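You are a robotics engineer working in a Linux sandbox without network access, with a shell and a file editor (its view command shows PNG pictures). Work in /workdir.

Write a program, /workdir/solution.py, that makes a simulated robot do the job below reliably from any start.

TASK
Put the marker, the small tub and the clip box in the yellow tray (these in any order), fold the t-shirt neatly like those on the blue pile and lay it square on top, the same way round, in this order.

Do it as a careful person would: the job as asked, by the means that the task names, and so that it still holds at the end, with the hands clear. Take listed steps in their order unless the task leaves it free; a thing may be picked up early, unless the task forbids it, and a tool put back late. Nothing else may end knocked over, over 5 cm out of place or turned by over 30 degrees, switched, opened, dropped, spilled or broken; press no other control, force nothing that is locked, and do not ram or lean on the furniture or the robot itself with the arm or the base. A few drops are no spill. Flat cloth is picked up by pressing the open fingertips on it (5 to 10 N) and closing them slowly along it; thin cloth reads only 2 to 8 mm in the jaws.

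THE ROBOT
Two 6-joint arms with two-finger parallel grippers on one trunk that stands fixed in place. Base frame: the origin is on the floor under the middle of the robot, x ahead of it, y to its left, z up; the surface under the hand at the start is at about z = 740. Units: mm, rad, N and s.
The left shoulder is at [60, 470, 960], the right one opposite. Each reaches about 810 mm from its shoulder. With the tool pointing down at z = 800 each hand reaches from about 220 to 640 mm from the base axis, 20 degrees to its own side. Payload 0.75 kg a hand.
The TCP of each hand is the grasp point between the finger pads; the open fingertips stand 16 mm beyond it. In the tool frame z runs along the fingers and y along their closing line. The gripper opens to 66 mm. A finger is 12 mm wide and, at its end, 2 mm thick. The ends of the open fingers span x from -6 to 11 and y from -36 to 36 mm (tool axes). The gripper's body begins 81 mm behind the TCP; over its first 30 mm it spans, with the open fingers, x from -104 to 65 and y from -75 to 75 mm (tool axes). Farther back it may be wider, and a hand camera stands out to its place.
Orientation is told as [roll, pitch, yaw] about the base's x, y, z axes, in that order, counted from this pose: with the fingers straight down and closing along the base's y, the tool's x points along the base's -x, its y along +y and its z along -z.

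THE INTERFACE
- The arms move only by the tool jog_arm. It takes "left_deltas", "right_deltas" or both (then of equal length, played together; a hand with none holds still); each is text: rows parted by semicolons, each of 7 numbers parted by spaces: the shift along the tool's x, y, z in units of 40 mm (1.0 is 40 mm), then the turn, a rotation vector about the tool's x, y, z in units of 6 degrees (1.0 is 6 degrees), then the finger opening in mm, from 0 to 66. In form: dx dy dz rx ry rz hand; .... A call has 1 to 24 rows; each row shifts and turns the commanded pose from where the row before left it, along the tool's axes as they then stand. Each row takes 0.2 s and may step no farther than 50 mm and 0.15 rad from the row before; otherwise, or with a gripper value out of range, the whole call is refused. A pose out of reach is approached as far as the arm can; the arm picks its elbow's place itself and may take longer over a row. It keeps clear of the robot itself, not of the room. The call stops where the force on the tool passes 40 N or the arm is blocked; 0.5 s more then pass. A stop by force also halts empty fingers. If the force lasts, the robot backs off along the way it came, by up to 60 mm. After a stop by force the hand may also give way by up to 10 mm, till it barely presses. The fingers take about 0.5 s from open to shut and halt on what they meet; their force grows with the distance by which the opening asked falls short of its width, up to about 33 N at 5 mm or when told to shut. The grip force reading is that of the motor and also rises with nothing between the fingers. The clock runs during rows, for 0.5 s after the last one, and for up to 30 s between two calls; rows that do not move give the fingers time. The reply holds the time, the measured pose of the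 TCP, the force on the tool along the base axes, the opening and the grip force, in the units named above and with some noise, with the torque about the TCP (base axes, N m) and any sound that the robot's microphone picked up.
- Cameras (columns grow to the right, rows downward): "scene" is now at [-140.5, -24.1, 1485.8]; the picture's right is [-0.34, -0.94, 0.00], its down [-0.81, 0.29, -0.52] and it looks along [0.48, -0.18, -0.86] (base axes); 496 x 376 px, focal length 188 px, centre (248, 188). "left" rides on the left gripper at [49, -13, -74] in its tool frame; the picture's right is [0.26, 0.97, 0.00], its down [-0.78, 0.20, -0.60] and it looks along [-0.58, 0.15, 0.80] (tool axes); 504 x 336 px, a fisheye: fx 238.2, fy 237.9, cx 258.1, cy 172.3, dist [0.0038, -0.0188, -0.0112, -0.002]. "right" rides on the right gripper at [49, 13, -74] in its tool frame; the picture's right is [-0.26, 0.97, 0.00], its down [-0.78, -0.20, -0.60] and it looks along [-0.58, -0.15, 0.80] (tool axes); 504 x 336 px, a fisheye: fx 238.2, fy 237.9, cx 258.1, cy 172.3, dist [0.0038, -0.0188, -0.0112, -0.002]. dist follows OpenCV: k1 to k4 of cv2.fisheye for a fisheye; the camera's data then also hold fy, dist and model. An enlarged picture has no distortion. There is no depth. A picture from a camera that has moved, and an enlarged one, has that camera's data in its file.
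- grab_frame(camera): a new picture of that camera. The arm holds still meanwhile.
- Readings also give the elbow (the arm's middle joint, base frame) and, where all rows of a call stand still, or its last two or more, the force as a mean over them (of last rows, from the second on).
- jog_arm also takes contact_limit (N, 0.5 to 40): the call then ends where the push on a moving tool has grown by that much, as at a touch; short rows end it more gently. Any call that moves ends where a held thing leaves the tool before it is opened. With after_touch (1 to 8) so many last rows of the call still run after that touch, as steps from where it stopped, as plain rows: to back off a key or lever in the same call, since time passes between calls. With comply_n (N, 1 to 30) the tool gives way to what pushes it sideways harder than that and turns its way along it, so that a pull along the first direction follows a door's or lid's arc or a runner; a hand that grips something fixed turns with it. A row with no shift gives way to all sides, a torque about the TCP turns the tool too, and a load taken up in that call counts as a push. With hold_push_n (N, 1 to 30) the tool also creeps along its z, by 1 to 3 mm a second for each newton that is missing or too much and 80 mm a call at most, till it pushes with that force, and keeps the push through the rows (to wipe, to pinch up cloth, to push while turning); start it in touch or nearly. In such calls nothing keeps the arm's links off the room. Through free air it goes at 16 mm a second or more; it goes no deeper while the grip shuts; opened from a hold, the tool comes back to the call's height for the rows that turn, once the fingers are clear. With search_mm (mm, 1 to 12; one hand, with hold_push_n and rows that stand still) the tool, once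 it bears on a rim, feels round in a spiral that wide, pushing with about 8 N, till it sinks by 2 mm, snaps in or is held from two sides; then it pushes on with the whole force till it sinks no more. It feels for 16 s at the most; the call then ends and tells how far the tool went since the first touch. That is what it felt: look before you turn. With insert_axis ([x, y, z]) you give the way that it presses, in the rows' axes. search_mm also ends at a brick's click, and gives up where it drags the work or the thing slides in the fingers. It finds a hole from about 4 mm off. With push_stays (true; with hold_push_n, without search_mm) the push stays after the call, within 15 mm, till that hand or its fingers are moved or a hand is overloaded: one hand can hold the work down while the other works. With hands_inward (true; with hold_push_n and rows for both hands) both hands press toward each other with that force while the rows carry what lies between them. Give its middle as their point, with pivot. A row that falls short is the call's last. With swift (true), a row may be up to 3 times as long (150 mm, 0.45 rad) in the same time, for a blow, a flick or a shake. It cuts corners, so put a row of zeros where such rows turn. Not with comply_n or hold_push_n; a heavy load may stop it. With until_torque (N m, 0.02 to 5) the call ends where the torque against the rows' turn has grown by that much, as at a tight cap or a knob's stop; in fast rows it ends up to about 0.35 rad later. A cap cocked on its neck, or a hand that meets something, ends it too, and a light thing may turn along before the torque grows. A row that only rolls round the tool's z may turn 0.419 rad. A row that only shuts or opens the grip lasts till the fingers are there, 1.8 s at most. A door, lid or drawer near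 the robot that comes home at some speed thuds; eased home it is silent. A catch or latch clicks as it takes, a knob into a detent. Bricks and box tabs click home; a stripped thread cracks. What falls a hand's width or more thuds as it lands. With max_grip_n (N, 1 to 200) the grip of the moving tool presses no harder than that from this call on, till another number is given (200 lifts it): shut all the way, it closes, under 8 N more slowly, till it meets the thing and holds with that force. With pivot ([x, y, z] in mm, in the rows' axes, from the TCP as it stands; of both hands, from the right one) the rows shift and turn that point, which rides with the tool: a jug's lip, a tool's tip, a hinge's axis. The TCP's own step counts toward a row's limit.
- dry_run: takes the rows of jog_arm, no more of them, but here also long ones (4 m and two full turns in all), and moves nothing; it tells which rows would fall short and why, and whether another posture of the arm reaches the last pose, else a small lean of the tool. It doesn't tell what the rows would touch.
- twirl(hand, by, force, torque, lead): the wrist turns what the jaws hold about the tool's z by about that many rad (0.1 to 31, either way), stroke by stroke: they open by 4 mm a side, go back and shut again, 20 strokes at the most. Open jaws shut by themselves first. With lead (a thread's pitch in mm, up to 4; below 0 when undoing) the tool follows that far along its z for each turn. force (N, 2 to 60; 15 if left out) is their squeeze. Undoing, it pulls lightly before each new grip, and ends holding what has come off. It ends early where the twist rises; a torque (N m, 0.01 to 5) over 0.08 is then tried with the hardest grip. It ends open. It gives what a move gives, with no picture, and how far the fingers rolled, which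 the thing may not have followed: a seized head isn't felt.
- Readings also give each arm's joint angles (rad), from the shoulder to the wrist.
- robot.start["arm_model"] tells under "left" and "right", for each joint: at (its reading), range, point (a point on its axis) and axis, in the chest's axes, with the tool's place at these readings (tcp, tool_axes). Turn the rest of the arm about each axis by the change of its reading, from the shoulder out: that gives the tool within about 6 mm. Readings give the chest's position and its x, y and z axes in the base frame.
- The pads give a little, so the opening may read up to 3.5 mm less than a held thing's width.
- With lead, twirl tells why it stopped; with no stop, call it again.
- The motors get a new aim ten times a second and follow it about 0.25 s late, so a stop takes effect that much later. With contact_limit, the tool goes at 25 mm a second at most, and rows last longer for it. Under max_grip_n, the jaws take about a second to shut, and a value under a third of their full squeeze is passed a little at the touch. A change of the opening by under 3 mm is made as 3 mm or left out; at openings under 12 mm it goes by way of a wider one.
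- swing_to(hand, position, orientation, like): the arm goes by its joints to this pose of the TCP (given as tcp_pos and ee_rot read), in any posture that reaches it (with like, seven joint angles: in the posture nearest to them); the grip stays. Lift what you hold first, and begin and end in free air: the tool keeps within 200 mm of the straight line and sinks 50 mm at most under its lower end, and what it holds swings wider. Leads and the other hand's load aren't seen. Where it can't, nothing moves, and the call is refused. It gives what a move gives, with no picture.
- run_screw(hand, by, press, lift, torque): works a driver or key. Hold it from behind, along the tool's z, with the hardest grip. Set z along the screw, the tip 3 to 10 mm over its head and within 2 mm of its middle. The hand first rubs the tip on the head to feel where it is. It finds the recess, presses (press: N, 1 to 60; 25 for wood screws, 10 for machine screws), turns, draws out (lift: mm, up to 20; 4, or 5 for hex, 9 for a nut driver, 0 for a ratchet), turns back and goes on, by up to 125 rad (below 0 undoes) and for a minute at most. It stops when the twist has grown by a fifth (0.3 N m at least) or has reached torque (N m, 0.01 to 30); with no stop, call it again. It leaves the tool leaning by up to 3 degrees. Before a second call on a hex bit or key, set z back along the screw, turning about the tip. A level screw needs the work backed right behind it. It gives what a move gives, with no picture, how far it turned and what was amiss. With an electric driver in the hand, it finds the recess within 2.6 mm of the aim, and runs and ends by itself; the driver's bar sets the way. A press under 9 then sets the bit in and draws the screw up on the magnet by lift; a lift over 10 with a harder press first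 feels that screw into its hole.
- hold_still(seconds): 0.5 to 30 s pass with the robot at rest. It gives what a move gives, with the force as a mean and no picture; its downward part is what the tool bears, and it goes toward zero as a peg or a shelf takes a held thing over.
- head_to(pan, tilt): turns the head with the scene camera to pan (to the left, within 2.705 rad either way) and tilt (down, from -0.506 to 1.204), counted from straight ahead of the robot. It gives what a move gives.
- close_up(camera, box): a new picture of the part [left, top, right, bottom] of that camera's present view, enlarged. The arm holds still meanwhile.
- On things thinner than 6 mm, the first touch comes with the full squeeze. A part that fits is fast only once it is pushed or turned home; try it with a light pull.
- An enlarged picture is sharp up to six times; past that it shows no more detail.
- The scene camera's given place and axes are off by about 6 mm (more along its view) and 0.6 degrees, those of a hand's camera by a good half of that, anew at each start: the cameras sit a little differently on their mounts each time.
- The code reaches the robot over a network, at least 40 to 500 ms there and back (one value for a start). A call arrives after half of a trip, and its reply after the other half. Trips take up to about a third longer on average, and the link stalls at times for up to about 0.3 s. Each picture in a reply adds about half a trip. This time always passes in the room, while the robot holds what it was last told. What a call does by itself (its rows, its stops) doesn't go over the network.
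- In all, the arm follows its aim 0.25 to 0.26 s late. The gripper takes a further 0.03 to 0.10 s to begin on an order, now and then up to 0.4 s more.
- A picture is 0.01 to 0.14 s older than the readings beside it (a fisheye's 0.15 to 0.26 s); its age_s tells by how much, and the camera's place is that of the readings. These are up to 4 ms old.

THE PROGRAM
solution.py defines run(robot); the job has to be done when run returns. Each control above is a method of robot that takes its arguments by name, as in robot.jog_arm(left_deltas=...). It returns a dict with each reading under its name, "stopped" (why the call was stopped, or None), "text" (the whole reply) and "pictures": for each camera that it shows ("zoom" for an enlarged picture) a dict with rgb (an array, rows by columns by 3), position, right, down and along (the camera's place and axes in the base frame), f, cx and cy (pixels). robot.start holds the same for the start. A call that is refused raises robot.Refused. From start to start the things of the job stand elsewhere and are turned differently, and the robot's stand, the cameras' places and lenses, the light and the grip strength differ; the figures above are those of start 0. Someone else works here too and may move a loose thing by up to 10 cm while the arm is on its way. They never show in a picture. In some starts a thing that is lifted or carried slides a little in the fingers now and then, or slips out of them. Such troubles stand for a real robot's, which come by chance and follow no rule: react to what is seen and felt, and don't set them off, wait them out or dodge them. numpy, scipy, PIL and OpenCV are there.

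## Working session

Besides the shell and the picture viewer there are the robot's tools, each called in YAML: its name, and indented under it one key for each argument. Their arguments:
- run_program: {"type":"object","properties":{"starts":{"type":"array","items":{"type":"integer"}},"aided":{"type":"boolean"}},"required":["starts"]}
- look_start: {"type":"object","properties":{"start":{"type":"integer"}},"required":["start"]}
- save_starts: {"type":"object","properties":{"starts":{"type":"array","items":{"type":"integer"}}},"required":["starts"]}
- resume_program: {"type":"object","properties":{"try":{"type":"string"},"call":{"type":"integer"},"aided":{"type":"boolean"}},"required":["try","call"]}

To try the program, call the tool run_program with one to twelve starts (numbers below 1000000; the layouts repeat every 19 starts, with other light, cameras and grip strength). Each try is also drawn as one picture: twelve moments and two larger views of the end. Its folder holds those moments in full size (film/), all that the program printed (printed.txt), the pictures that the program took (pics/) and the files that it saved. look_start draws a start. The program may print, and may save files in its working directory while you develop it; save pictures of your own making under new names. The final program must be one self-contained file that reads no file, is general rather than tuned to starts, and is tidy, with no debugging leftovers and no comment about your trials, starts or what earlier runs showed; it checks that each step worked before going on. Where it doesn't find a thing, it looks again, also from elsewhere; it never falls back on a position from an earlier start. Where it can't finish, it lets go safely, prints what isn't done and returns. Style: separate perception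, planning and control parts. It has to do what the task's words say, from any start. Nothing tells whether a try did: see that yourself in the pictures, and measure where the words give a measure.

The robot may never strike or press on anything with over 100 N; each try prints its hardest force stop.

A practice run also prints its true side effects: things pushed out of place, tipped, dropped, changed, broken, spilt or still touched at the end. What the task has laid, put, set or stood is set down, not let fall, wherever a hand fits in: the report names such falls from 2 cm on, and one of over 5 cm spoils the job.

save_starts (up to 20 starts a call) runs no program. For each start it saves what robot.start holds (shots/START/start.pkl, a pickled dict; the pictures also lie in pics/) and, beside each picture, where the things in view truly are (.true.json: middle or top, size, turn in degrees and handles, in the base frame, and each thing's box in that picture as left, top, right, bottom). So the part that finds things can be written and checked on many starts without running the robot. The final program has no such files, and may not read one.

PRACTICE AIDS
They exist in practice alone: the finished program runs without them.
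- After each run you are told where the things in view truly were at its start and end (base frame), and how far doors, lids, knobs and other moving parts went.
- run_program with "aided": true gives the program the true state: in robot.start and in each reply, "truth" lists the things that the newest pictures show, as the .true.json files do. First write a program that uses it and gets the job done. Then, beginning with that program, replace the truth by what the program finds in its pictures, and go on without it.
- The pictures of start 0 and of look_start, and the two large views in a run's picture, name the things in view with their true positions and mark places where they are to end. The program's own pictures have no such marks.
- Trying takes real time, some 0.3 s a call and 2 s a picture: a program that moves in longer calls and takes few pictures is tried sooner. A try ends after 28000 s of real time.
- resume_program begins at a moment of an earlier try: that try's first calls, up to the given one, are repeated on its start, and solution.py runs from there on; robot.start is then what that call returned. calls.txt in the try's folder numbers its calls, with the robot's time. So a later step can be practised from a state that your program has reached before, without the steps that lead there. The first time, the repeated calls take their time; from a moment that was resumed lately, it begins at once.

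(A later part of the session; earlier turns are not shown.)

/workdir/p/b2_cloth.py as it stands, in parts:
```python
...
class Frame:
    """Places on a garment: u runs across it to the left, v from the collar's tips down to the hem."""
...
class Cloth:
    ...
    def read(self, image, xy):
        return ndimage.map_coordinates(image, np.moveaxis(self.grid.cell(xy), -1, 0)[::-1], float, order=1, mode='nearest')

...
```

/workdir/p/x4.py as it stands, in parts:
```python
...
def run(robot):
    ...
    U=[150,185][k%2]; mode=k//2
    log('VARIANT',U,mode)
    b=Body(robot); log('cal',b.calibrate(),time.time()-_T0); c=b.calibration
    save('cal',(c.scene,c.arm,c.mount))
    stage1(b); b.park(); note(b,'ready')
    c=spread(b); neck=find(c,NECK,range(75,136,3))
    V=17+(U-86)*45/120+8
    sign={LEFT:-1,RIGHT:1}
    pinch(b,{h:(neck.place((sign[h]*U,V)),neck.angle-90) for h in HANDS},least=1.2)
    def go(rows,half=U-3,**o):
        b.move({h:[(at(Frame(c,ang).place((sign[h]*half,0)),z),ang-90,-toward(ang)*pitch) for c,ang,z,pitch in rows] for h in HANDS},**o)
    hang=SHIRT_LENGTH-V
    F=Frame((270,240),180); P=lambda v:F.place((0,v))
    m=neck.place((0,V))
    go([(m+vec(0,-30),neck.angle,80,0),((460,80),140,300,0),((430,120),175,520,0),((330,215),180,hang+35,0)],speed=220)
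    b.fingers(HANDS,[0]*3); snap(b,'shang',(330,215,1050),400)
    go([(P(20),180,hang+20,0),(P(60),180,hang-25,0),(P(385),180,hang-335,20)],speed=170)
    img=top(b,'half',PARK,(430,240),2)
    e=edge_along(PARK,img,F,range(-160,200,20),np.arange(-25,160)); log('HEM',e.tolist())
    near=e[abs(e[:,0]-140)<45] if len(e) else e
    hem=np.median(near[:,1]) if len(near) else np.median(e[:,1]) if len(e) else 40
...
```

```bash
cd /workdir && python3 - <<'E'
s=open('p/x4.py').read()
s=s.replace("neck.angle-90) for h in HANDS},least=1.2)","neck.angle-90+22*sign[h]) for h in HANDS},least=1.2)")
s=s.replace("z),ang-90,-toward","z),ang-90+22*sign[h],-toward")
s=s.replace("F=Frame((270,240),180)","F=Frame((262,55+U),180)")
open('p/x4.py','w').write(s)
E
./mk.sh a_base.py b_see.py b2_cloth.py c_plan.py c2_shirt.py d_ctl.py x_dbg.py x_lib.py x4.py; for s in 0 2 6 7; do python3 mock.py $s; grep tilts tmp/mock/log.txt|tail -2; done
```

```text
0 ok 162
tilts {'left': (array([ 0., -0.]), np.float64(0.0)), 'right': (array([25.8, 19.4]), np.float64(0.0))}
tilts {'right': (array([0. , 0.8]), np.float64(0.0)), 'left': (array([36.8,  0. ]), np.float64(0.0))}
2 ok 161
tilts {'left': (array([ 4.7, -0.6]), np.float64(0.0)), 'right': (array([15.2, 11.4]), np.float64(0.0))}
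tilts {'right': (array([ 0. , 10.2]), np.float64(0.0)), 'left': (array([23.8,  0. ]), np.float64(0.0))}
6 ok 159
tilts {'left': (array([ 0., -0.]), np.float64(0.0)), 'right': (array([25.8, 19.4]), np.float64(0.0))}
tilts {'right': (array([5.2, 0. ]), np.float64(0.0)), 'left': (array([36.8,  0. ]), np.float64(0.0))}
7 ok 158
tilts {'left': (array([ 4.7, -0.6]), np.float64(0.0)), 'right': (array([15.2, 11.4]), np.float64(0.0))}
tilts {'right': (array([35.8,  0. ]), np.float64(10.798561554220676)), 'left': (array([23.8,  0. ]), np.float64(0.0))}
```

run_program:
  starts: [0,2,6,7,9,10]
  aided: true

```text
start 0: the program crashed; ended at 213 s after 143 calls; force stops 0; side effects: none; picture: runs/015_start0/film.png
truly, at the start (base frame, mm): marker middle [644.0, 165.0, 750.0], turned -50.0 degrees; yellow tray top [347.0, 167.0, 744.0], turned -89.0 degrees; small tub middle [491.0, 227.0, 763.0], turned -79.0 degrees; clip box middle [515.0, 84.0, 754.0], turned -105.0 degrees; work t-shirt middle [543.0, -171.0, 757.0], its own corners (two of the hem, then the upper outer ends) [[769.0, -450.0, 742.0], [291.0, -436.0, 742.0], [457.0, 14.0, 743.0], [637.0, -1.0, 741.0]], the middle of its top edge [566.0, -48.0, 776.0], 49% lying open; yellow tray middle [347.0, 167.0, 755.0], turned -89.0 degrees
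truly, at the end (base frame, mm): marker middle [681.0, 417.0, 754.0], turned -88.0 degrees; yellow tray top [717.0, 416.0, 744.0], turned -88.0 degrees; small tub middle [750.0, 465.0, 767.0], turned -80.0 degrees; clip box middle [745.0, 373.0, 758.0], turned -89.0 degrees; work t-shirt middle [384.0, 373.0, 769.0], its own corners (two of the hem, then the upper outer ends) [[321.0, 178.0, 742.0], [330.0, 398.0, 745.0], [462.0, 438.0, 772.0], [262.0, 348.0, 778.0]], the middle of its top edge [406.0, 310.0, 767.0], 17% lying open; yellow tray middle [717.0, 416.0, 755.0], turned -88.0 degrees
Traceback (most recent call last):
  File "solution.py", line 802, in run
    pinch(b,{h:(G.place((140,v)),180+p) for h,(v,p) in S.items()},op=62,least=1.5)
    ~~~~~^^^^^^^^^^^^^^^^^^^^^^^^^^^^^^^^^^^^^^^^^^^^^^^^^^^^^^^^^^^^^^^^^^^^^^^^^
  File "solution.py", line 707, in pinch
    b.move({h:[(at(spots[h][0],base+hover),)] for h in H},opening=op); b.settle(H)
                                                                       ~~~~~~~~^^^
  File "solution.py", line 585, in settle
    self.shift(off, np.zeros(3))
    ~~~~~~~~~~^^^^^^^^^^^^^^^^^^
  File "solution.py", line 570, in shift
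    return self.move({hand: [(self.arms[hand].tip + by,)] for hand in hands}, **options)
           ~~~~~~~~~^^^^^^^^^^^^^^^^^^^^^^^^^^^^^^^^^^^^^^^^^^^^^^^^^^^^^^^^^^^^^^^^^^^^
  File "solution.py", line 548, in move
    raise Failure('no smooth path for the hands')
<run_path>.Failure: no smooth path for the hands

start 2: the program crashed; ended at 152 s after 106 calls; force stops 0; side effects: none; picture: runs/015_start2/film.png
truly, at the start (base frame, mm): marker middle [660.0, 170.0, 750.0], turned -77.0 degrees; yellow tray top [356.0, 161.0, 744.0], turned -94.0 degrees; small tub middle [513.0, 242.0, 763.0], turned -73.0 degrees; clip box middle [518.0, 136.0, 754.0], turned -93.0 degrees; work t-shirt middle [543.0, -171.0, 757.0], its own corners (two of the hem, then the upper outer ends) [[769.0, -450.0, 742.0], [291.0, -436.0, 742.0], [457.0, 14.0, 743.0], [637.0, -1.0, 741.0]], the middle of its top edge [566.0, -48.0, 776.0], 49% lying open; yellow tray middle [356.0, 161.0, 755.0], turned -94.0 degrees
truly, at the end (base frame, mm): marker middle [667.0, 423.0, 754.0], turned -94.0 degrees; yellow tray top [707.0, 419.0, 744.0], turned -94.0 degrees; small tub middle [744.0, 469.0, 767.0], turned -72.0 degrees; clip box middle [730.0, 370.0, 758.0], turned -94.0 degrees; work t-shirt middle [547.0, -12.0, 743.0], its own corners (two of the hem, then the upper outer ends) [[359.0, -392.0, 742.0], [732.0, -332.0, 747.0], [735.0, 168.0, 751.0], [232.0, 111.0, 673.0]], the middle of its top edge [513.0, 281.0, 742.0], 86% lying open; yellow tray middle [707.0, 419.0, 755.0], turned -94.0 degrees
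Traceback (most recent call last):
  File "solution.py", line 780, in run
    pinch(b,{h:(neck.place((sign[h]*U,V)),neck.angle-90+22*sign[h]) for h in HANDS},least=1.2)
    ~~~~~^^^^^^^^^^^^^^^^^^^^^^^^^^^^^^^^^^^^^^^^^^^^^^^^^^^^^^^^^^^^^^^^^^^^^^^^^^^^^^^^^^^^^
  File "solution.py", line 707, in pinch
    b.move({h:[(at(spots[h][0],base+hover),)] for h in H},opening=op); b.settle(H)
                                                                       ~~~~~~~~^^^
  File "solution.py", line 585, in settle
    self.shift(off, np.zeros(3))
    ~~~~~~~~~~^^^^^^^^^^^^^^^^^^
  File "solution.py", line 570, in shift
    return self.move({hand: [(self.arms[hand].tip + by,)] for hand in hands}, **options)
           ~~~~~~~~~^^^^^^^^^^^^^^^^^^^^^^^^^^^^^^^^^^^^^^^^^^^^^^^^^^^^^^^^^^^^^^^^^^^^
  File "solution.py", line 548, in move
    raise Failure('no smooth path for the hands')
<run_path>.Failure: no smooth path for the hands

start 6: the program ran to its end; ended at 191 s after 140 calls; force stops 0; side effects: none; picture: runs/015_start6/film.png
truly, at the start (base frame, mm): marker middle [624.0, 192.0, 750.0], turned -71.0 degrees; yellow tray top [365.0, 190.0, 744.0], turned -90.0 degrees; small tub middle [505.0, 253.0, 763.0], turned -78.0 degrees; clip box middle [510.0, 139.0, 754.0], turned -102.0 degrees; work t-shirt middle [543.0, -171.0, 757.0], its own corners (two of the hem, then the upper outer ends) [[769.0, -450.0, 742.0], [291.0, -436.0, 742.0], [457.0, 14.0, 743.0], [637.0, -1.0, 741.0]], the middle of its top edge [566.0, -48.0, 776.0], 49% lying open; yellow tray middle [365.0, 190.0, 755.0], turned -90.0 degrees
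truly, at the end (base frame, mm): marker middle [676.0, 414.0, 754.0], turned -90.0 degrees; yellow tray top [714.0, 418.0, 744.0], turned -90.0 degrees; small tub middle [746.0, 467.0, 767.0], turned -81.0 degrees; clip box middle [740.0, 368.0, 758.0], turned -89.0 degrees; work t-shirt middle [458.0, 25.0, 782.0], its own corners (two of the hem, then the upper outer ends) [[508.0, -7.0, 795.0], [538.0, -4.0, 742.0], [427.0, 30.0, 741.0], [505.0, 77.0, 745.0]], the middle of its top edge [474.0, -107.0, 758.0], 12% lying open

start 7: the program ran to its end; ended at 199 s after 144 calls; force stops 1, the hardest at 40 N; side effects: none; picture: runs/015_start7/film.png
truly, at the start (base frame, mm): marker middle [575.0, 169.0, 750.0], turned -88.0 degrees; yellow tray top [344.0, 221.0, 744.0], turned -91.0 degrees; small tub middle [502.0, 232.0, 763.0], turned -48.0 degrees; clip box middle [497.0, 105.0, 754.0], turned -74.0 degrees; work t-shirt middle [543.0, -171.0, 757.0], its own corners (two of the hem, then the upper outer ends) [[769.0, -450.0, 742.0], [291.0, -436.0, 742.0], [457.0, 14.0, 743.0], [637.0, -1.0, 741.0]], the middle of its top edge [566.0, -48.0, 776.0], 49% lying open; yellow tray middle [344.0, 221.0, 755.0], turned -91.0 degrees
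truly, at the end (base frame, mm): marker middle [670.0, 427.0, 754.0], turned -91.0 degrees; yellow tray top [711.0, 420.0, 744.0], turned -91.0 degrees; small tub middle [744.0, 468.0, 767.0], turned -49.0 degrees; clip box middle [521.0, 207.0, 754.0], turned -105.0 degrees; work t-shirt middle [470.0, 14.0, 777.0], its own corners (two of the hem, then the upper outer ends) [[545.0, -67.0, 750.0], [547.0, -44.0, 741.0], [451.0, -48.0, 741.0], [506.0, 86.0, 752.0]], the middle of its top edge [526.0, -111.0, 769.0], 14% lying open

start 9: the program ran to its end; ended at 218 s after 142 calls; force stops 0; side effects: none; picture: runs/015_start9/film.png
truly, at the start (base frame, mm): marker middle [611.0, 139.0, 750.0], turned -60.0 degrees; yellow tray top [363.0, 180.0, 744.0], turned -95.0 degrees; small tub middle [508.0, 205.0, 763.0], turned -96.0 degrees; clip box middle [517.0, 125.0, 754.0], turned -87.0 degrees; work t-shirt middle [543.0, -171.0, 757.0], its own corners (two of the hem, then the upper outer ends) [[769.0, -450.0, 742.0], [291.0, -436.0, 742.0], [457.0, 14.0, 743.0], [637.0, -1.0, 741.0]], the middle of its top edge [566.0, -48.0, 776.0], 49% lying open; yellow tray middle [363.0, 180.0, 755.0], turned -95.0 degrees
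truly, at the end (base frame, mm): marker middle [666.0, 429.0, 754.0], turned -97.0 degrees; yellow tray top [704.0, 422.0, 744.0], turned -96.0 degrees; small tub middle [743.0, 470.0, 767.0], turned -98.0 degrees; clip box middle [725.0, 377.0, 758.0], turned -97.0 degrees; work t-shirt middle [484.0, 46.0, 769.0], its own corners (two of the hem, then the upper outer ends) [[577.0, -11.0, 746.0], [554.0, -56.0, 742.0], [441.0, 3.0, 741.0], [495.0, 84.0, 749.0]], the middle of its top edge [525.0, -86.0, 782.0], 17% lying open

start 10: the program ran to its end; ended at 237 s after 143 calls; force stops 1, the hardest at 40 N; side effects: none; picture: runs/015_start10/film.png
truly, at the start (base frame, mm): marker middle [663.0, 112.0, 750.0], turned -53.0 degrees; yellow tray top [344.0, 156.0, 744.0], turned -88.0 degrees; small tub middle [493.0, 211.0, 763.0], turned -82.0 degrees; clip box middle [498.0, 64.0, 754.0], turned -114.0 degrees; work t-shirt middle [543.0, -171.0, 757.0], its own corners (two of the hem, then the upper outer ends) [[769.0, -449.0, 742.0], [292.0, -436.0, 742.0], [457.0, 14.0, 743.0], [637.0, 0.0, 741.0]], the middle of its top edge [566.0, -48.0, 776.0], 49% lying open; yellow tray middle [344.0, 156.0, 755.0], turned -88.0 degrees
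truly, at the end (base frame, mm): marker middle [672.0, 421.0, 754.0], turned -87.0 degrees; yellow tray top [712.0, 421.0, 744.0], turned -88.0 degrees; small tub middle [744.0, 471.0, 767.0], turned -83.0 degrees; clip box middle [740.0, 377.0, 758.0], turned -87.0 degrees; work t-shirt middle [471.0, 32.0, 781.0], its own corners (two of the hem, then the upper outer ends) [[573.0, -96.0, 742.0], [528.0, -49.0, 741.0], [433.0, 51.0, 741.0], [531.0, 41.0, 751.0]], the middle of its top edge [480.0, -93.0, 755.0], 12% lying open
```

```bash
cd /workdir && python3 ms.py 015 top_B1,shang,mid_half,mid_cross,lifted 5 tmp/a.png 0,6,7,9,10; sed -n '/ready/,$p' runs/015_start0/log.txt | cut -c1-230
```

```text
## ready call 86 t 114.9 {'centre': [543.0, -171.0, 757.0], 'corners': [[378.0, -31.0, 749.0], [291.0, -436.0, 742.0], [769.0, -450.0, 742.0], [664.0, 1.0, 742.0]], 'top_z': 820.0, 'own_corners': [[769.0, -450.0, 742.0], [291.0, -
tilts {'left': (array([ 1.1, -1.3]), np.float64(0.0)), 'right': (array([-7.1,  3. ]), np.float64(0.0))}
  #87 t=117.1 r=126 n=6 {'swift': True} L[416.  -3. 882.] e[-4.  5. 12.] a[1. 0. 0.] F[-7.  8. -1.] w55.5 R[ 336. -403.  867.] e[ 2.  0. -3.] a[-0.  0.  0.] F[ 2. -1.  2.] w56.0 
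  #88 t=118.4 r=127 n=2 {} L[417.  -5. 786.] e[-3.  3. 11.] a[1. 0. 0.] F[-6.  8.  1.] w55.5 R[ 335. -400.  770.] e[ 1.  3. -5.] a[0. 1. 0.] F[1. 0. 3.] w56.0 
  #89 t=119.3 r=130 n=1 {} L[420. -10. 776.] e[-0. -2.  1.] a[ 0. -0.  0.] F[-5.  6.  0.] w55.5 R[ 330. -403.  768.] e[-4. -0. -7.] a[-0.  1. -0.] F[ 4.  1. -1.] w56.0 
  #90 t=120.3 r=138 n=1 {} R[ 332. -405.  773.] e[-2. -2. -2.] a[-0.  0.  0.] F[ 3.  1. -2.] w56.0 
  #91 t=121.5 r=149 n=2 {} L[421. -12. 746.] e[ 1. -4.  4.] a[-0. -0.  0.] F[-7.  8.  4.] w55.5 R[ 337. -406.  751.] e[ 3. -3.  9.] a[ 0. -1. -0.] F[ 1. -0.  2.] w56.0 
  #92 t=122.8 r=161 n=3 {'hold_push_n': 10, 'insert_axis': [-0.05233595621668569, 4.944300437690329e-18, 0.9986295342535383]} L[423. -16. 745.] e[ 3. -8.  3.] a[-1. -1. -0.] F[-8.  9.  8.] w55.5 R[ 337. -406.  744.] e[ 3. -3.  2.]
  #93 t=128.7 r=222 n=2 {'hold_push_n': 10, 'insert_axis': [-0.05233595621668569, 4.944300437690329e-18, 0.9986295342535383]} L[422. -21. 744.] e[-1. -6. -0.] a[-2. -1. -0.] F[-2. -1. 11.] w7.0 R[ 336. -406.  745.] e[-1. -1.  0.] 
  #94 t=130.1 r=234 n=3 {} L[417.  -8. 747.] e[ -5.  13. -28.] a[ 1.  1. -0.] F[  8. -10.  -1.] w6.3 R[ 330. -407.  764.] e[ -7.  -1. -10.] a[-0.  1. -0.] F[ 1. -0. -4.] w3.6 
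PINCH [('left', 6.3, 4.5), ('right', 3.6, 23.9)]
  #95 t=133.0 r=265 n=10 {'swift': True} L[ 476.  186. 1379.] e[ -4.  -1. -41.] a[ 1.  3. -3.] F[  5. -16.   2.] w4.0 R[ 492. -322. 1402.] e[ 12.  26. -18.] a[1. 2. 3.] F[ 4. 13.  4.] w3.6 
  #96 t=138.2 r=307 n=22 {} L[293. 184. 829.] e[ -7.  -3. -11.] a[-3. -0. -1.] F[ -3. -14.   0.] w4.0 R[ 299. -335.  843.] e[-1. 13.  3.] a[ 2. -2. -0.] F[ 1. 17.  1.] w3.6 
  #97 t=143.3 r=351 n=20 {} L[758. 175. 791.] e[ -7. -15.  -4.] a[-1. -0. -2.] F[ 1. -6.  0.] w3.6 R[ 752. -304.  765.] e[-5. 21.  0.] a[ 1. -0.  1.] F[2. 6. 2.] w3.6 
  #98 t=144.6 r=363 n=2 {} L[766. 196. 788.] e[ 1.  6. -7.] a[-1.  0. -0.] F[-6.  1.  2.] w39.7 R[ 755. -323.  763.] e[-2.  2. -2.] a[-0. -1. -0.] F[2. 1. 2.] w39.5 
  #99 t=146.2 r=372 n=3 {'swift': True} L[698. 225. 756.] e[0. 0. 0.] a[0. 0. 0.] F[-7.  2.  1.] w39.7 R[ 725. -330.  858.] e[0. 0. 0.] a[0. 0. 0.] F[2. 0. 1.] w39.5 stopped in row 3 (left hand): the arm was blocked; the commanded
  #100 t=148.1 r=381 n=5 {'swift': True} L[342. 474. 975.] e[ 2. -6. -5.] a[-1. -1. -0.] F[ 5. -0.  1.] w39.7 R[ 339. -478.  972.] e[-1.  2. -8.] a[ 0. -0. -0.] F[4. 0. 0.] w39.5 
## B1 call 102 t 148.1 {'centre': [547.0, -28.0, 742.0], 'corners': [[240.0, 135.0, 737.0], [393.0, -427.0, 742.0], [770.0, -333.0, 742.0], [779.0, 225.0, 743.0]], 'top_z': 777.0, 'own_corners': [[393.0, -427.0, 742.0], [733.0, -2
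FIND [474.1 273.7] 100.4 0.87
tilts {'left': (array([ 4.9, -1. ]), np.float64(0.0)), 'right': (array([38. , 24.1]), np.float64(75.60005947613665))}
  #103 t=151.6 r=385 n=7 {'swift': True} L[631. 251. 890.] e[ 0. -2. 20.] a[-1. -1.  0.] F[-11.   5.  -2.] w55.7 R[341. 197. 868.] e[ 5. -1. -2.] a[-1. -0. -0.] F[-2. -7.  0.] w55.7 
  #104 t=153.0 r=386 n=3 {} L[632. 248. 788.] e[ 2. -4. 20.] a[-0. -1. -0.] F[-8.  3.  0.] w55.7 R[340. 198. 789.] e[ 5. -1. 21.] a[ 0. -1.  0.] F[0. 3. 2.] w55.7  ('right hand out of reach, approached as far as the arm can', 'row
  #105 t=153.9 r=387 n=1 {} L[633. 253. 770.] e[3. 0. 2.] a[-0. -1.  0.] F[-2.  1.  2.] w55.7 R[339. 195. 778.] e[ 4. -4. 10.] a[ 0. -1. -0.] F[0. 2. 1.] w55.7  ('right hand out of reach, approached as far as the arm can', 'row 1 
  #106 t=154.9 r=388 n=1 {} L[630. 254. 765.] e[-1.  1. -3.] a[0. 0. 0.] F[-10.   4.   1.] w55.7 R[338. 195. 776.] e[ 3. -4.  8.] a[ 0. -0. -0.] F[-1. -2.  2.] w55.7  ('right hand out of reach, approached as far as the arm can', '
  #107 t=156.0 r=389 n=2 {} L[629. 254. 752.] e[-1.  1. 10.] a[0. 0. 0.] F[-7.  3.  1.] w55.7 R[337. 193. 772.] e[ 2. -5. 30.] a[ 2. -1.  0.] F[-2. -7.  2.] w55.7  ('right hand out of reach, approached as far as the arm can', 'row
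  #108 t=156.9 r=390 n=3 {'hold_push_n': 10, 'insert_axis': [0.4386969018045479, -0.012013634686218997, 0.8985547840044761]} L[629. 253. 747.] e[-1.  1.  5.] a[-0.  0. -0.] F[ 4. -1.  2.] w55.7 R[337. 193. 772.] e[ 2. -5. 30.] a[ 
  #109 t=157.8 r=394 n=3 {'hold_push_n': 10, 'insert_axis': [0.4386969018045479, -0.012013634686218997, 0.8985547840044761]} L[628. 254. 742.] e[-1.  0. -5.] a[-0.  0.  0.] F[11. -3.  7.] w55.7 R[337. 193. 769.] e[-0. -0. -3.] a[ 
  #110 t=158.8 r=398 n=3 {'hold_push_n': 10, 'insert_axis': [0.4386969018045479, -0.012013634686218997, 0.8985547840044761]} L[629. 254. 742.] e[ 0. -0.  0.] a[-0. -0.  0.] F[ 9. -2.  9.] w55.7 R[337. 191. 765.] e[-0. -1. -4.] a[ 
  #111 t=164.8 r=430 n=2 {'hold_push_n': 10, 'insert_axis': [0.4386969018045479, -0.012013634686218997, 0.8985547840044761]} L[627. 250. 742.] e[-1. -4.  0.] a[-1. -1. -0.] F[ 6. -3. 12.] w5.5 R[336. 191. 761.] e[-0. -1. -4.] a[ 1
  #112 t=166.6 r=441 n=3 {} L[614. 255. 744.] e[-13.   6. -28.] a[ 0.  2. -0.] F[ 6. -3. -3.] w2.5 R[334. 181. 768.] e[ -3.  -9. -23.] a[-1. -1.  0.] F[-0. -0. -4.] w0.0 
PINCH [('left', 2.5, 33.4), ('right', 0.0, 24.9)]
  #113 t=168.1 r=450 n=2 {} R[334. 183. 773.] e[ -2.  -8. -18.] a[-1. -0.  0.] F[-0. -2. -1.] w65.9 
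  #114 t=169.1 r=456 n=1 {} R[336. 196. 777.] e[ 0. -2.  9.] a[ 1. -1.  0.] F[-2. -9.  2.] w65.9 
  #115 t=170.0 r=461 n=1 {} R[335. 198. 776.] e[-1. -0.  8.] a[ 1. -1.  0.] F[-1. -7.  1.] w65.9  ('right hand out of reach, approached as far as the arm can', 'row 1 (row 1: joint 2 at its end (1 is at the shoulder); short by 7.0
  #116 t=170.9 r=467 n=1 {} R[335. 199. 775.] e[-1.  0.  7.] a[ 1. -1.  1.] F[-2. -5.  1.] w65.9  ('right hand out of reach, approached as far as the arm can', 'row 1 (row 1: joint 2 at its end (1 is at the shoulder); short by 7.0
  #117 t=171.8 r=473 n=2 {} R[334. 197. 773.] e[-2. -1. 31.] a[ 3. -1.  1.] F[ -3. -10.   3.] w65.9  ('right hand out of reach, approached as far as the arm can', 'row 1 (row 1: joint 2 at its end (1 is at the shoulder); short by 
  #118 t=172.8 r=478 n=3 {'hold_push_n': 12, 'insert_axis': [0.7317777208153947, -0.022426343614577814, 0.681174298128098]} R[334. 197. 770.] e[-1. -1. 28.] a[ 3. -1.  1.] F[1. 2. 1.] w65.9  ('right hand out of reach, approached a
  #119 t=173.7 r=483 n=3 {'hold_push_n': 12, 'insert_axis': [0.7317777208153947, -0.022426343614577814, 0.681174298128098]} R[334. 195. 765.] e[-0. -2. -5.] a[ 3. -1.  1.] F[0. 4. 1.] w65.9  ('right hand out of reach, approached a
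  #120 t=174.6 r=489 n=3 {'hold_push_n': 12, 'insert_axis': [0.7317777208153947, -0.022426343614577814, 0.681174298128098]} R[333. 195. 763.] e[-0. -1. -2.] a[ 3. -1.  1.] F[0. 3. 1.] w65.9  ('right hand out of reach, approached a
  #121 t=176.2 r=500 n=2 {'hold_push_n': 12, 'insert_axis': [0.7317777208153947, -0.022426343614577814, 0.681174298128098]} R[333. 195. 761.] e[-0. -0. -2.] a[ 3. -1.  1.] F[0. 3. 0.] w0.0  ('right hand out of reach, approached as
  #122 t=177.5 r=508 n=3 {} R[329. 182. 764.] e[ -4. -13. -27.] a[ 0. -1.  1.] F[ 0. -1. -2.] w0.0 
PINCH [('right', 0.0, 26.0)]
  #123 t=179.1 r=517 n=2 {} R[328. 183. 767.] e[ -5. -12. -24.] a[ 0. -1.  1.] F[-1. -2. -2.] w65.7 
  #124 t=180.0 r=523 n=1 {} R[332. 196. 774.] e[-4. -2.  6.] a[ 3. -1.  1.] F[-3. -9.  1.] w65.7 
  #125 t=180.9 r=529 n=1 {} R[333. 198. 772.] e[-2. -0.  4.] a[ 2. -1.  1.] F[ -3. -10.   3.] w65.7  ('right hand out of reach, approached as far as the arm can', 'row 1 (row 1: joint 2 at its end (1 is at the shoulder); short by 
  #126 t=181.8 r=534 n=1 {} R[334. 197. 771.] e[-1. -1.  3.] a[ 1. -1.  0.] F[-0.  2.  1.] w65.7  ('right hand out of reach, approached as far as the arm can', 'row 1 (row 1: joint 2 at its end (1 is at the shoulder); short by 4.0
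  #127 t=182.8 r=540 n=2 {} R[334. 196. 769.] e[-2. -3. 27.] a[ 3. -1.  1.] F[ -2. -10.   3.] w65.7  ('right hand out of reach, approached as far as the arm can', 'row 1 (row 1: joint 2 at its end (1 is at the shoulder); short by 
  #128 t=183.7 r=545 n=3 {'hold_push_n': 12, 'insert_axis': [0.7317777208153947, -0.022426343614577814, 0.681174298128098]} R[334. 196. 769.] e[-1. -3. 27.] a[ 3. -1.  1.] F[0. 3. 1.] w65.7  ('right hand out of reach, approached a
  #129 t=185.3 r=555 n=2 {'hold_push_n': 12, 'insert_axis': [0.7317777208153947, -0.022426343614577814, 0.681174298128098]} R[334. 195. 766.] e[-0. -0. -3.] a[ 3. -1.  1.] F[0. 3. 2.] w0.0  ('right hand out of reach, approached as
  #130 t=186.6 r=565 n=3 {} R[330. 184. 773.] e[ -4. -11. -23.] a[ 1. -1.  1.] F[ 2.  7. -4.] w0.0 
PINCH [('right', 0.0, 24.6)]
  #132 t=193.4 r=613 n=26 {} L[ 306.  373. 1381.] e[-24.  11. -26.] a[ 0.  1. -0.] F[2. 0. 6.] w2.5 R[ 262.  -36. 1367.] e[ -68. -104.  -40.] a[ 2. -1.  1.] F[3. 4. 4.] w0.0 
  #133 t=194.8 r=621 n=3 {} L[ 306.  374. 1381.] e[-24.  12. -26.] a[ 0.  1. -0.] F[ 2. -1.  6.] w2.5 R[ 261.  -36. 1368.] e[ -69. -104.  -39.] a[ 2. -1.  1.] F[2. 3. 3.] w0.0 
## shang call 134 t 194.8 {'centre': [307.0, 365.0, 1027.0], 'corners': [[216.0, 386.0, 1182.0], [317.0, 182.0, 742.0], [434.0, 253.0, 748.0], [320.0, 447.0, 747.0]], 'top_z': 1388.0, 'own_corners': [[317.0, 182.0, 742.0], [323.0,
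  #135 t=199.9 r=657 n=18 {} L[ 629.  358. 1031.] e[-18.   6.  -6.] a[-0.  1. -0.] F[-10.   2.  -3.] w2.5 R[ 618.   26. 1049.] e[-29. -32.  12.] a[ 3. -0.  1.] F[-2. -3.  2.] w0.0 
## half call 136 t 199.9 {'centre': [439.0, 372.0, 811.0], 'corners': [[270.0, 437.0, 758.0], [322.0, 178.0, 742.0], [634.0, 350.0, 1015.0], [571.0, 425.0, 865.0]], 'top_z': 1044.0, 'own_corners': [[322.0, 178.0, 742.0], [336.0, 3
HEM [[-160, -6], [-140, -11], [-120, -4], [-100, -5], [-80, 0], [-60, 11], [-40, 22], [-20, 33], [0, 45], [20, 58]]
hem 5.5
  #137 t=204.8 r=696 n=20 {} L[285. 359. 773.] e[-0.  7. 21.] a[-4. -6. -1.] F[-1.  3.  4.] w2.3 R[300.  53. 776.] e[14. -5. 24.] a[ 3. -1.  0.] F[0. 1. 1.] w0.0  ('right hand out of reach, approached as far as the arm can', "row 
  #138 t=206.1 r=712 n=2 {} L[284. 359. 771.] e[-1.  7. 19.] a[-3. -6. -1.] F[-4.  2.  3.] w25.3 R[299.  52. 774.] e[14. -6. 22.] a[ 3. -2.  0.] F[1. 2. 1.] w25.1 
  #139 t=207.9 r=728 n=5 {} L[266. 351. 924.] e[-20.  15.  14.] a[-3. -5. -1.] F[ 3. -3.  0.] w25.3 R[252.  26. 901.] e[ -3. -32.  -3.] a[ 2. -1.  1.] F[ 2.  6. -1.] w25.1 
  #140 t=209.6 r=733 n=5 {'swift': True} L[306. 497. 990.] e[-34.  17.  10.] a[-4. -5. -1.] F[-3.  1. -2.] w25.3 R[ 355. -507.  904.] e[ 15. -27. -76.] a[ 4. -1.  2.] F[-3.  0. -1.] w25.1 
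## cross call 141 t 209.6 {'centre': [384.0, 373.0, 769.0], 'corners': [[226.0, 358.0, 754.0], [321.0, 178.0, 742.0], [508.0, 287.0, 741.0], [502.0, 447.0, 767.0]], 'top_z': 824.0, 'own_corners': [[321.0, 178.0, 742.0], [330.0, 39
FOLD []
tilts {'right': (array([0., 0.]), np.float64(0.0)), 'left': (array([22.5,  0. ]), np.float64(0.0))}
  #142 t=212.0 r=738 n=6 {'swift': True} R[276.  31. 891.] e[ -7. -34.  21.] a[ 3. -1.  0.] F[-2. -6. -1.] w61.9 L[538.  79. 942.] e[-31.  14.  72.] a[-3. -5. -2.] F[-6.  5. -1.] w62.3 
  #143 t=213.3 r=740 n=3 {} R[289.  52. 791.] e[  5. -13.  23.] a[ 3. -1.  1.] F[-3. -6.  0.] w61.9 L[553.  67. 846.] e[-16.   2.  78.] a[-3. -5. -1.] F[-2.  2.  1.] w62.3 
```

View /workdir/tmp/a.png

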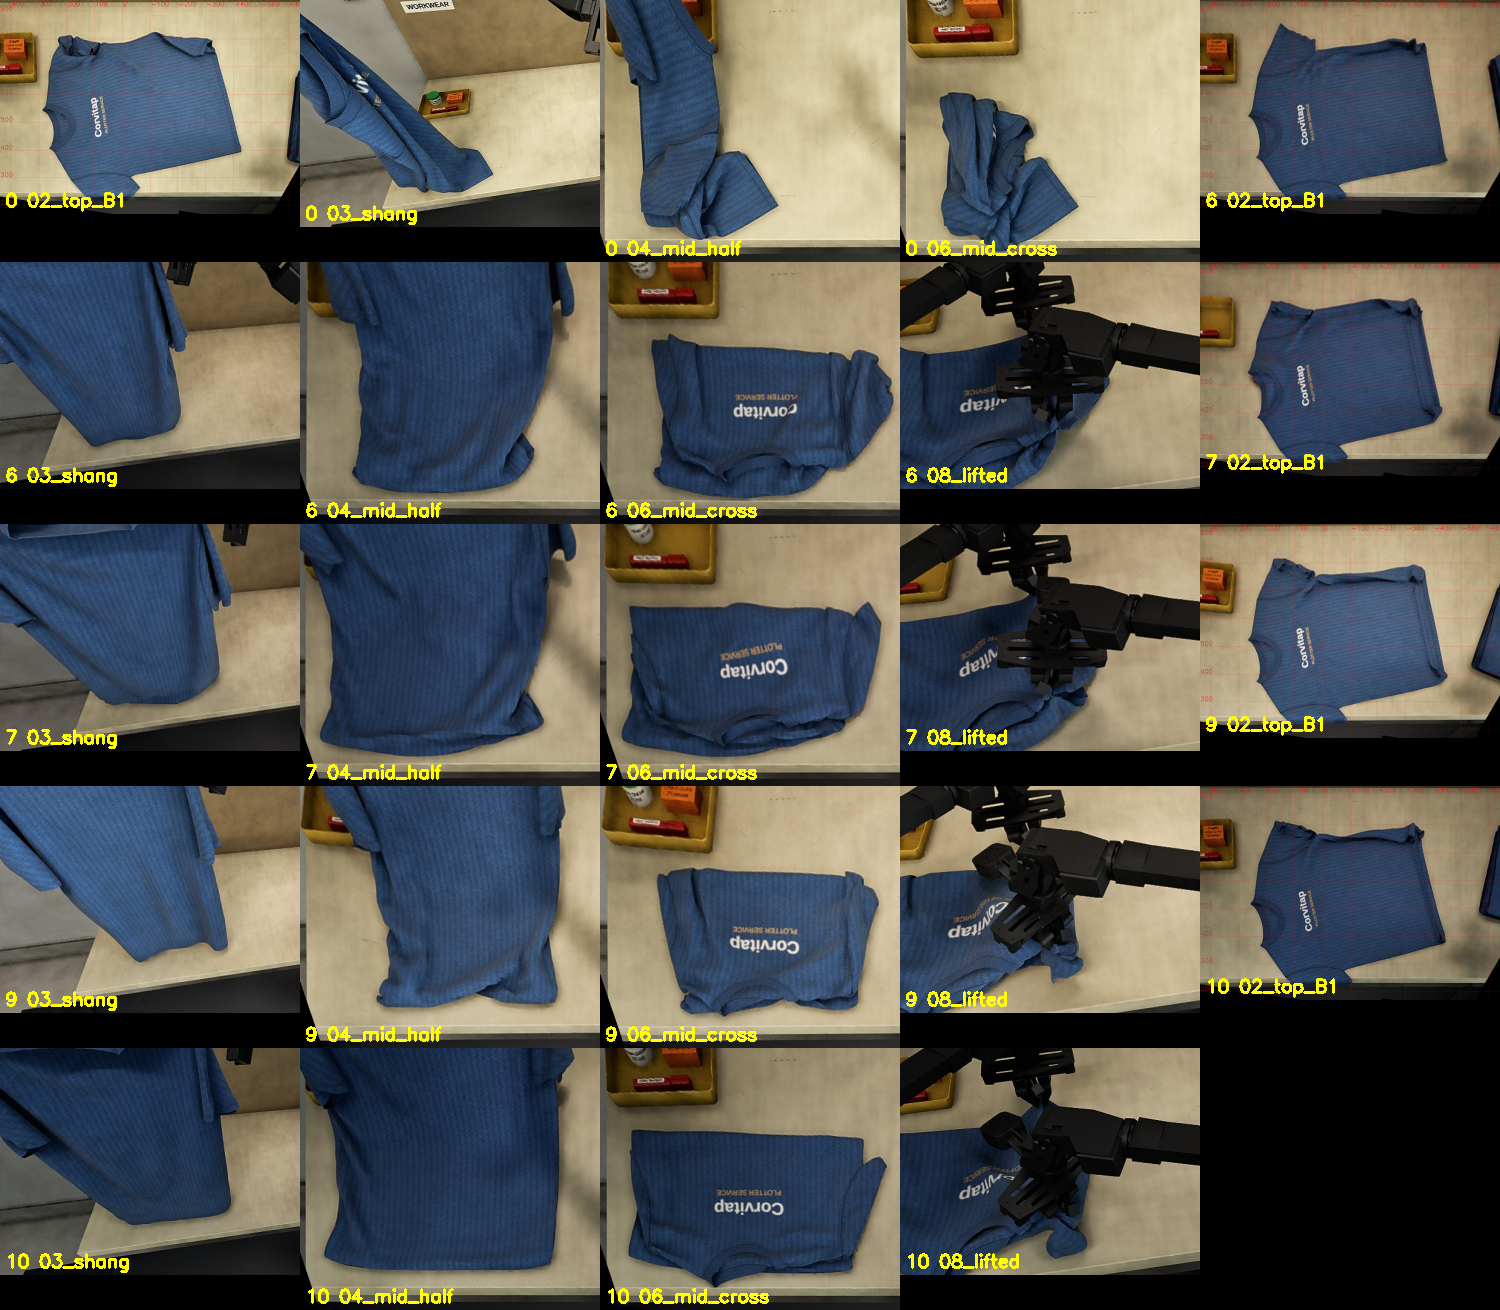

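```bash
cd /workdir && python3 ms.py 015 lifted,09_hang,rev,laid,mid_final 5 tmp/a.png 6,7,9,10; sed -n '/## B1/,$p' runs/015_start10/log.txt | sed 's/insert_axis[^}]*//' | cut -c1-260
```

```text
## B1 call 104 t 161.0 {'centre': [526.0, -68.0, 740.0], 'corners': [[243.0, 123.0, 740.0], [378.0, -442.0, 748.0], [767.0, -353.0, 753.0], [797.0, 173.0, 744.0]], 'top_z': 775.0, 'own_corners': [[376.0, -421.0, 763.0], [739.0, -323.0, 747.0], [788.0, 165.0, 7
FIND [442.7 241.5] 102.9 0.96
tilts {'left': (array([10.1, -1.6]), np.float64(0.0)), 'right': (array([16.2, 11.3]), np.float64(0.0))}
  #105 t=164.7 r=372 n=7 {'swift': True} L[630. 228. 868.] e[-7.  6. -2.] a[-1.  0.  1.] F[-10.   4.  -0.] w55.9 R[276. 139. 866.] e[ 0. -1. -4.] a[-1.  0. -0.] F[-2. -9.  0.] w55.9 
  #106 t=166.2 r=373 n=3 {} L[633. 228. 763.] e[-4.  6. -5.] a[-1.  1.  1.] F[-8.  3.  2.] w55.9 R[274. 140. 769.] e[-2.  1.  1.] a[-0. -0. -0.] F[0. 2. 2.] w55.9 
  #107 t=167.2 r=374 n=1 {} L[637. 223. 767.] e[ 0.  1. -1.] a[-0. -0.  0.] F[-3.  1.  1.] w55.9 
  #108 t=168.5 r=377 n=2 {} L[637. 222. 744.] e[ 0. -0.  2.] a[-0.  0. -0.] F[-7.  3.  3.] w55.9 R[275. 141. 748.] e[-1.  1.  6.] a[ 0. -1.  0.] F[-0.  4. 11.] w55.9 
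  #109 t=170.0 r=386 n=3 {'hold_push_n': 10, '} L[641. 220. 743.] e[ 4. -2.  1.] a[-1. -1. -0.] F[-0.  0.  7.] w55.9 R[275. 141. 748.] e[-1.  2.  6.] a[ 0. -1.  0.] F[-0.  1. 10.] w55.9 
  #110 t=176.1 r=424 n=2 {'hold_push_n': 10, '} L[640. 214. 743.] e[-1. -6.  0.] a[-1. -1. -0.] F[-5. -0. 11.] w3.0 R[281. 142. 749.] e[6. 1. 1.] a[ 1. -1.  0.] F[-1. -4. 12.] w3.3 
  #111 t=177.5 r=433 n=3 {} L[630. 223. 744.] e[-10.   8. -29.] a[ 0.  2. -0.] F[10. -6. -2.] w3.0 R[278. 131. 749.] e[ -3. -11. -30.] a[-3. -0. -0.] F[ 2.  1. -0.] w3.3 
PINCH [('left', 3.0, 33.0), ('right', 3.3, 10.6)]
  #112 t=182.9 r=470 n=22 {} L[ 319.  408. 1370.] e[-11.  11. -24.] a[-1.  0. -0.] F[ 2. -2.  4.] w3.0 R[ 333.   41. 1376.] e[  3.   8. -18.] a[-2.  0.  0.] F[-2. -2. -5.] w3.0 
  #113 t=184.3 r=477 n=3 {} L[ 319.  409. 1371.] e[-11.  12. -23.] a[-1.  0.  0.] F[ 2. -3.  6.] w3.0 R[ 332.   41. 1378.] e[  2.   8. -15.] a[-2.  0.  0.] F[-2. -3. -4.] w3.0 
## shang call 114 t 184.3 {'centre': [332.0, 227.0, 1113.0], 'corners': [[284.0, 437.0, 1160.0], [355.0, -28.0, 1174.0], [400.0, -22.0, 1151.0], [381.0, 419.0, 763.0]], 'top_z': 1390.0, 'own_corners': [[376.0, 43.0, 757.0], [384.0, 408.0, 764.0], [288.0, 431.0
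  #115 t=189.4 r=507 n=18 {} L[ 635.  429. 1015.] e[-12.   7.  -9.] a[-1.  0. -0.] F[-8. -0. -3.] w2.6 R[ 639.   61. 1009.] e[ -8.   3. -15.] a[-0.  1.  0.] F[-3. -3.  1.] w3.0 
## half call 116 t 189.4 {'centre': [535.0, 245.0, 832.0], 'corners': [[305.0, 495.0, 759.0], [302.0, 21.0, 764.0], [663.0, -19.0, 813.0], [638.0, 463.0, 926.0]], 'top_z': 1046.0, 'own_corners': [[358.0, 34.0, 743.0], [346.0, 486.0, 743.0], [584.0, 471.0, 857.
HEM [[-160, 28], [-140, 27], [-120, 26], [-100, 26], [-80, 26], [-60, 25], [-40, 25], [-20, 25], [0, 26], [20, 26], [40, 26], [60, 26], [80, 26], [100, 26], [120, 26], [140, 27], [160, 28], [180, 31]]
hem 27.0
  #117 t=195.2 r=546 n=19 {} L[319. 425. 746.] e[0. 0. 0.] a[0. 0. 0.] F[-2. -1. 13.] w2.6 R[313.  57. 751.] e[0. 0. 0.] a[0. 0. 0.] F[-1.  0.  2.] w3.0 stopped in row 19 (left hand): the force on the tool passed its limit at 40 N (the readings are from after 
  #118 t=196.7 r=558 n=2 {} L[320. 425. 747.] e[ 1. -0.  1.] a[ 0. -0. -0.] F[-1. -0. 12.] w24.1 R[315.  58. 755.] e[2. 1. 4.] a[ 0. -0.  0.] F[1. 3. 2.] w24.4 
  #119 t=198.6 r=572 n=5 {} L[320. 421. 893.] e[ -2.   3. -12.] a[ 0.  1. -0.] F[-1. -0. -3.] w24.8 R[281.  51. 890.] e[ -1.  -6. -13.] a[-2.  0. -0.] F[ 1.  0. -3.] w24.8 
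  #120 t=200.6 r=574 n=5 {'swift': True} L[337. 480. 971.] e[-3. -0. -9.] a[-0.  1.  0.] F[ 0. -1. -3.] w24.8 R[ 340. -479.  966.] e[  0.   1. -14.] a[1. 1. 0.] F[-2. -1. -1.] w24.8 
## cross call 121 t 200.6 {'centre': [423.0, 241.0, 750.0], 'corners': [[286.0, 25.0, 749.0], [521.0, -40.0, 748.0], [564.0, 474.0, 761.0], [309.0, 489.0, 758.0]], 'top_z': 782.0, 'own_corners': [[351.0, 31.0, 742.0], [354.0, 484.0, 743.0], [469.0, 461.0, 754.
FOLD [[100, 314], [120, 313], [140, 314], [160, 314], [180, 312]]
tilts {'right': (array([6.4, 6.4]), np.float64(0.0)), 'left': (array([6., 0.]), np.float64(0.0))}
  #122 t=203.6 r=578 n=6 {'swift': True} R[314.  96. 879.] e[ 4. -4.  9.] a[ 0.  0. -0.] F[-3. -8. -1.] w61.8 L[545. 100. 880.] e[ 1.  0. 10.] a[ 1.  1. -1.] F[-6.  6. -0.] w61.8 
  #123 t=205.0 r=580 n=3 {} R[313. 102. 783.] e[ 3.  2. 15.] a[ 1.  0. -0.] F[0. 0. 1.] w61.8 L[547. 100. 778.] e[ 3. -0. 10.] a[ 0. -0. -1.] F[-2.  1.  2.] w61.8 
  #124 t=206.1 r=584 n=1 {} R[308.  98. 764.] e[-2. -2. -4.] a[-0.  0. -0.] F[2. 4. 0.] w61.8 L[544. 102. 765.] e[ 0.  2. -3.] a[0. 0. 0.] F[ 3. -1.  1.] w61.8 
  #125 t=207.3 r=593 n=1 {} R[310. 101. 770.] e[-0.  1.  2.] a[ 0. -0. -0.] F[ -4. -10.   1.] w61.8 L[541. 103. 758.] e[ -3.   3. -10.] a[0. 1. 0.] F[ 6. -4.  0.] w61.8 
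  #126 t=208.6 r=602 n=2 {} R[310. 102. 751.] e[0. 2. 9.] a[ 0. -0. -0.] F[-2. -9.  5.] w61.8 L[543.  99. 746.] e[-1. -1.  4.] a[-0. -0.  0.] F[0. 1. 3.] w61.8 
  #127 t=210.0 r=616 n=3 {'hold_push_n': 10, '} R[312. 105. 751.] e[2. 5. 9.] a[ 1. -1. -0.] F[-2. -7.  8.] w62.2 L[545.  98. 745.] e[ 1. -2.  3.] a[-1. -1.  0.] F[ 0. -0.  8.] w61.8 
  #128 t=216.1 r=690 n=2 {'hold_push_n': 10, '} R[316. 108. 750.] e[ 4.  3. -0.] a[ 1. -1.  0.] F[ 5.  8. 12.] w8.5 L[545.  96. 745.] e[ 0. -2. -0.] a[-1. -1. -0.] F[-0.  0. 11.] w6.7 
  #129 t=217.6 r=706 n=3 {} R[311.  96. 753.] e[ -4. -12. -27.] a[-2.  0.  0.] F[ 6. 11. -1.] w7.8 L[537. 100. 746.] e[ -8.   4. -29.] a[ 1.  1. -0.] F[ 8. -7. -1.] w6.3 
PINCH [('right', 7.8, 7.8), ('left', 6.3, 26.2)]
  #130 t=219.3 r=720 n=3 {} L[534. 112. 829.] e[-10.   2. -31.] a[1. 2. 0.] F[ 8. -7. -2.] w6.3 R[305.  99. 831.] e[ -5. -11. -29.] a[-2.  1.  0.] F[ 6. 11. -2.] w7.8 
## lifted call 131 t 219.3 {'centre': [419.0, 228.0, 770.0], 'corners': [[270.0, 50.0, 776.0], [514.0, 27.0, 746.0], [567.0, 432.0, 764.0], [306.0, 460.0, 757.0]], 'top_z': 850.0, 'own_corners': [[281.0, 89.0, 742.0], [349.0, 455.0, 742.0], [473.0, 424.0, 755.
  #132 t=224.8 r=766 n=20 {} L[ 411.  145. 1274.] e[  1.  -5. -26.] a[ 1.  1. -0.] F[ 2. -2. -3.] w5.9 R[ 488.  -71. 1270.] e[ -2.  -1. -30.] a[-1.  2.  1.] F[4. 5. 3.] w7.4 
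  #133 t=226.5 r=778 n=9 {} L[ 384.  108. 1283.] e[ 41. 116.  -2.] a[ 31. -29. -24.] F[-4.  4. -7.] w5.9 R[ 510.  -73. 1285.] e[-64. -24.  -0.] a[ 24.  34. -11.] F[-2. -1. -1.] w7.4  ('left hand out of reach, approached as far as the arm can', 'row 3 (row 3: j
  #134 t=228.1 r=788 n=3 {} L[ 384.  108. 1284.] e[ 41. 116.  -1.] a[ 31. -29. -24.] F[-2.  4. -6.] w5.9 R[ 511.  -73. 1286.] e[-63. -24.   1.] a[ 24.  34. -11.] F[-1.  0. -0.] w7.4 
## hang call 135 t 228.1 {'centre': [449.0, 15.0, 1120.0], 'corners': [[329.0, 60.0, 937.0], [523.0, -113.0, 1234.0], [571.0, -63.0, 1217.0], [423.0, 142.0, 1236.0]], 'top_z': 1314.0, 'own_corners': [[537.0, -101.0, 1207.0], [552.0, -66.0, 897.0], [439.0, -13.
  #136 t=230.0 r=801 n=13 {} L[ 395.  108. 1257.] e[ 99. 387. 255.] a[ 51. -38. -14.] F[ 2. -3.  4.] w5.9 R[ 487.  -71. 1225.] e[-39. 248. 223.] a[ 51. -20. -32.] F[6. 5. 4.] w7.0  ('left hand out of reach, approached as far as the arm can', 'row 2 (row 2: joi
## rev call 137 t 230.0 {'centre': [433.0, 31.0, 1076.0], 'corners': [[342.0, 89.0, 906.0], [491.0, -111.0, 1183.0], [544.0, -83.0, 1185.0], [432.0, 149.0, 1212.0]], 'top_z': 1286.0, 'own_corners': [[511.0, -104.0, 1145.0], [509.0, -50.0, 835.0], [411.0, 48.0,
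  #138 t=232.0 r=818 n=16 {} L[ 408.  140. 1292.] e[ 60. 120. 530.] a[ -2. -43. -37.] F[-1.  0. -3.] w5.9 R[ 501.  -57. 1267.] e[-78. -36. 505.] a[ 40.   2. -24.] F[-2. -2. -3.] w7.0  ('left hand out of reach, approached as far as the arm can', 'row 3 (row 3: 
## laid call 139 t 232.0 {'centre': [454.0, 52.0, 1113.0], 'corners': [[360.0, 110.0, 940.0], [512.0, -97.0, 1215.0], [558.0, -68.0, 1226.0], [439.0, 181.0, 1245.0]], 'top_z': 1321.0, 'own_corners': [[525.0, -87.0, 1186.0], [524.0, -44.0, 876.0], [441.0, 60.0,
  #140 t=234.1 r=841 n=2 {} L[ 409.  140. 1289.] e[ 61. 120. 527.] a[ -1. -43. -36.] F[-2.  3. -3.] w45.1 R[ 502.  -57. 1263.] e[-77. -36. 501.] a[ 40.   2. -24.] F[-1. -1. -1.] w45.1 
  #141 t=235.2 r=847 n=3 {'swift': True} L[ 407.  142. 1292.] e[ 59. 123. 400.] a[ -1. -43. -36.] F[-0.  1. -1.] w45.1 R[ 499.  -64. 1272.] e[-66. -31. 380.] a[ 41.   1. -24.] F[-2. -2. -4.] w45.1  ('left hand out of reach, approached as far as the arm can', '
  #142 t=236.6 r=851 n=10 {'swift': True} L[ 439.  191. 1296.] e[  99. -289.  316.] a[-45. -13. 103.] F[ 1. -2.  1.] w45.1 R[ 428. -115. 1222.] e[ 88. 365. 242.] a[  2. -54. 138.] F[5. 5. 4.] w45.1  ('left hand out of reach, approached as far as the arm can', 
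## final call 143 t 236.6 {'centre': [471.0, 32.0, 781.0], 'corners': [[367.0, 126.0, 754.0], [466.0, -106.0, 751.0], [584.0, -111.0, 742.0], [486.0, 132.0, 825.0]], 'top_z': 865.0, 'own_corners': [[573.0, -96.0, 742.0], [528.0, -49.0, 741.0], [433.0, 51.0, 74
```

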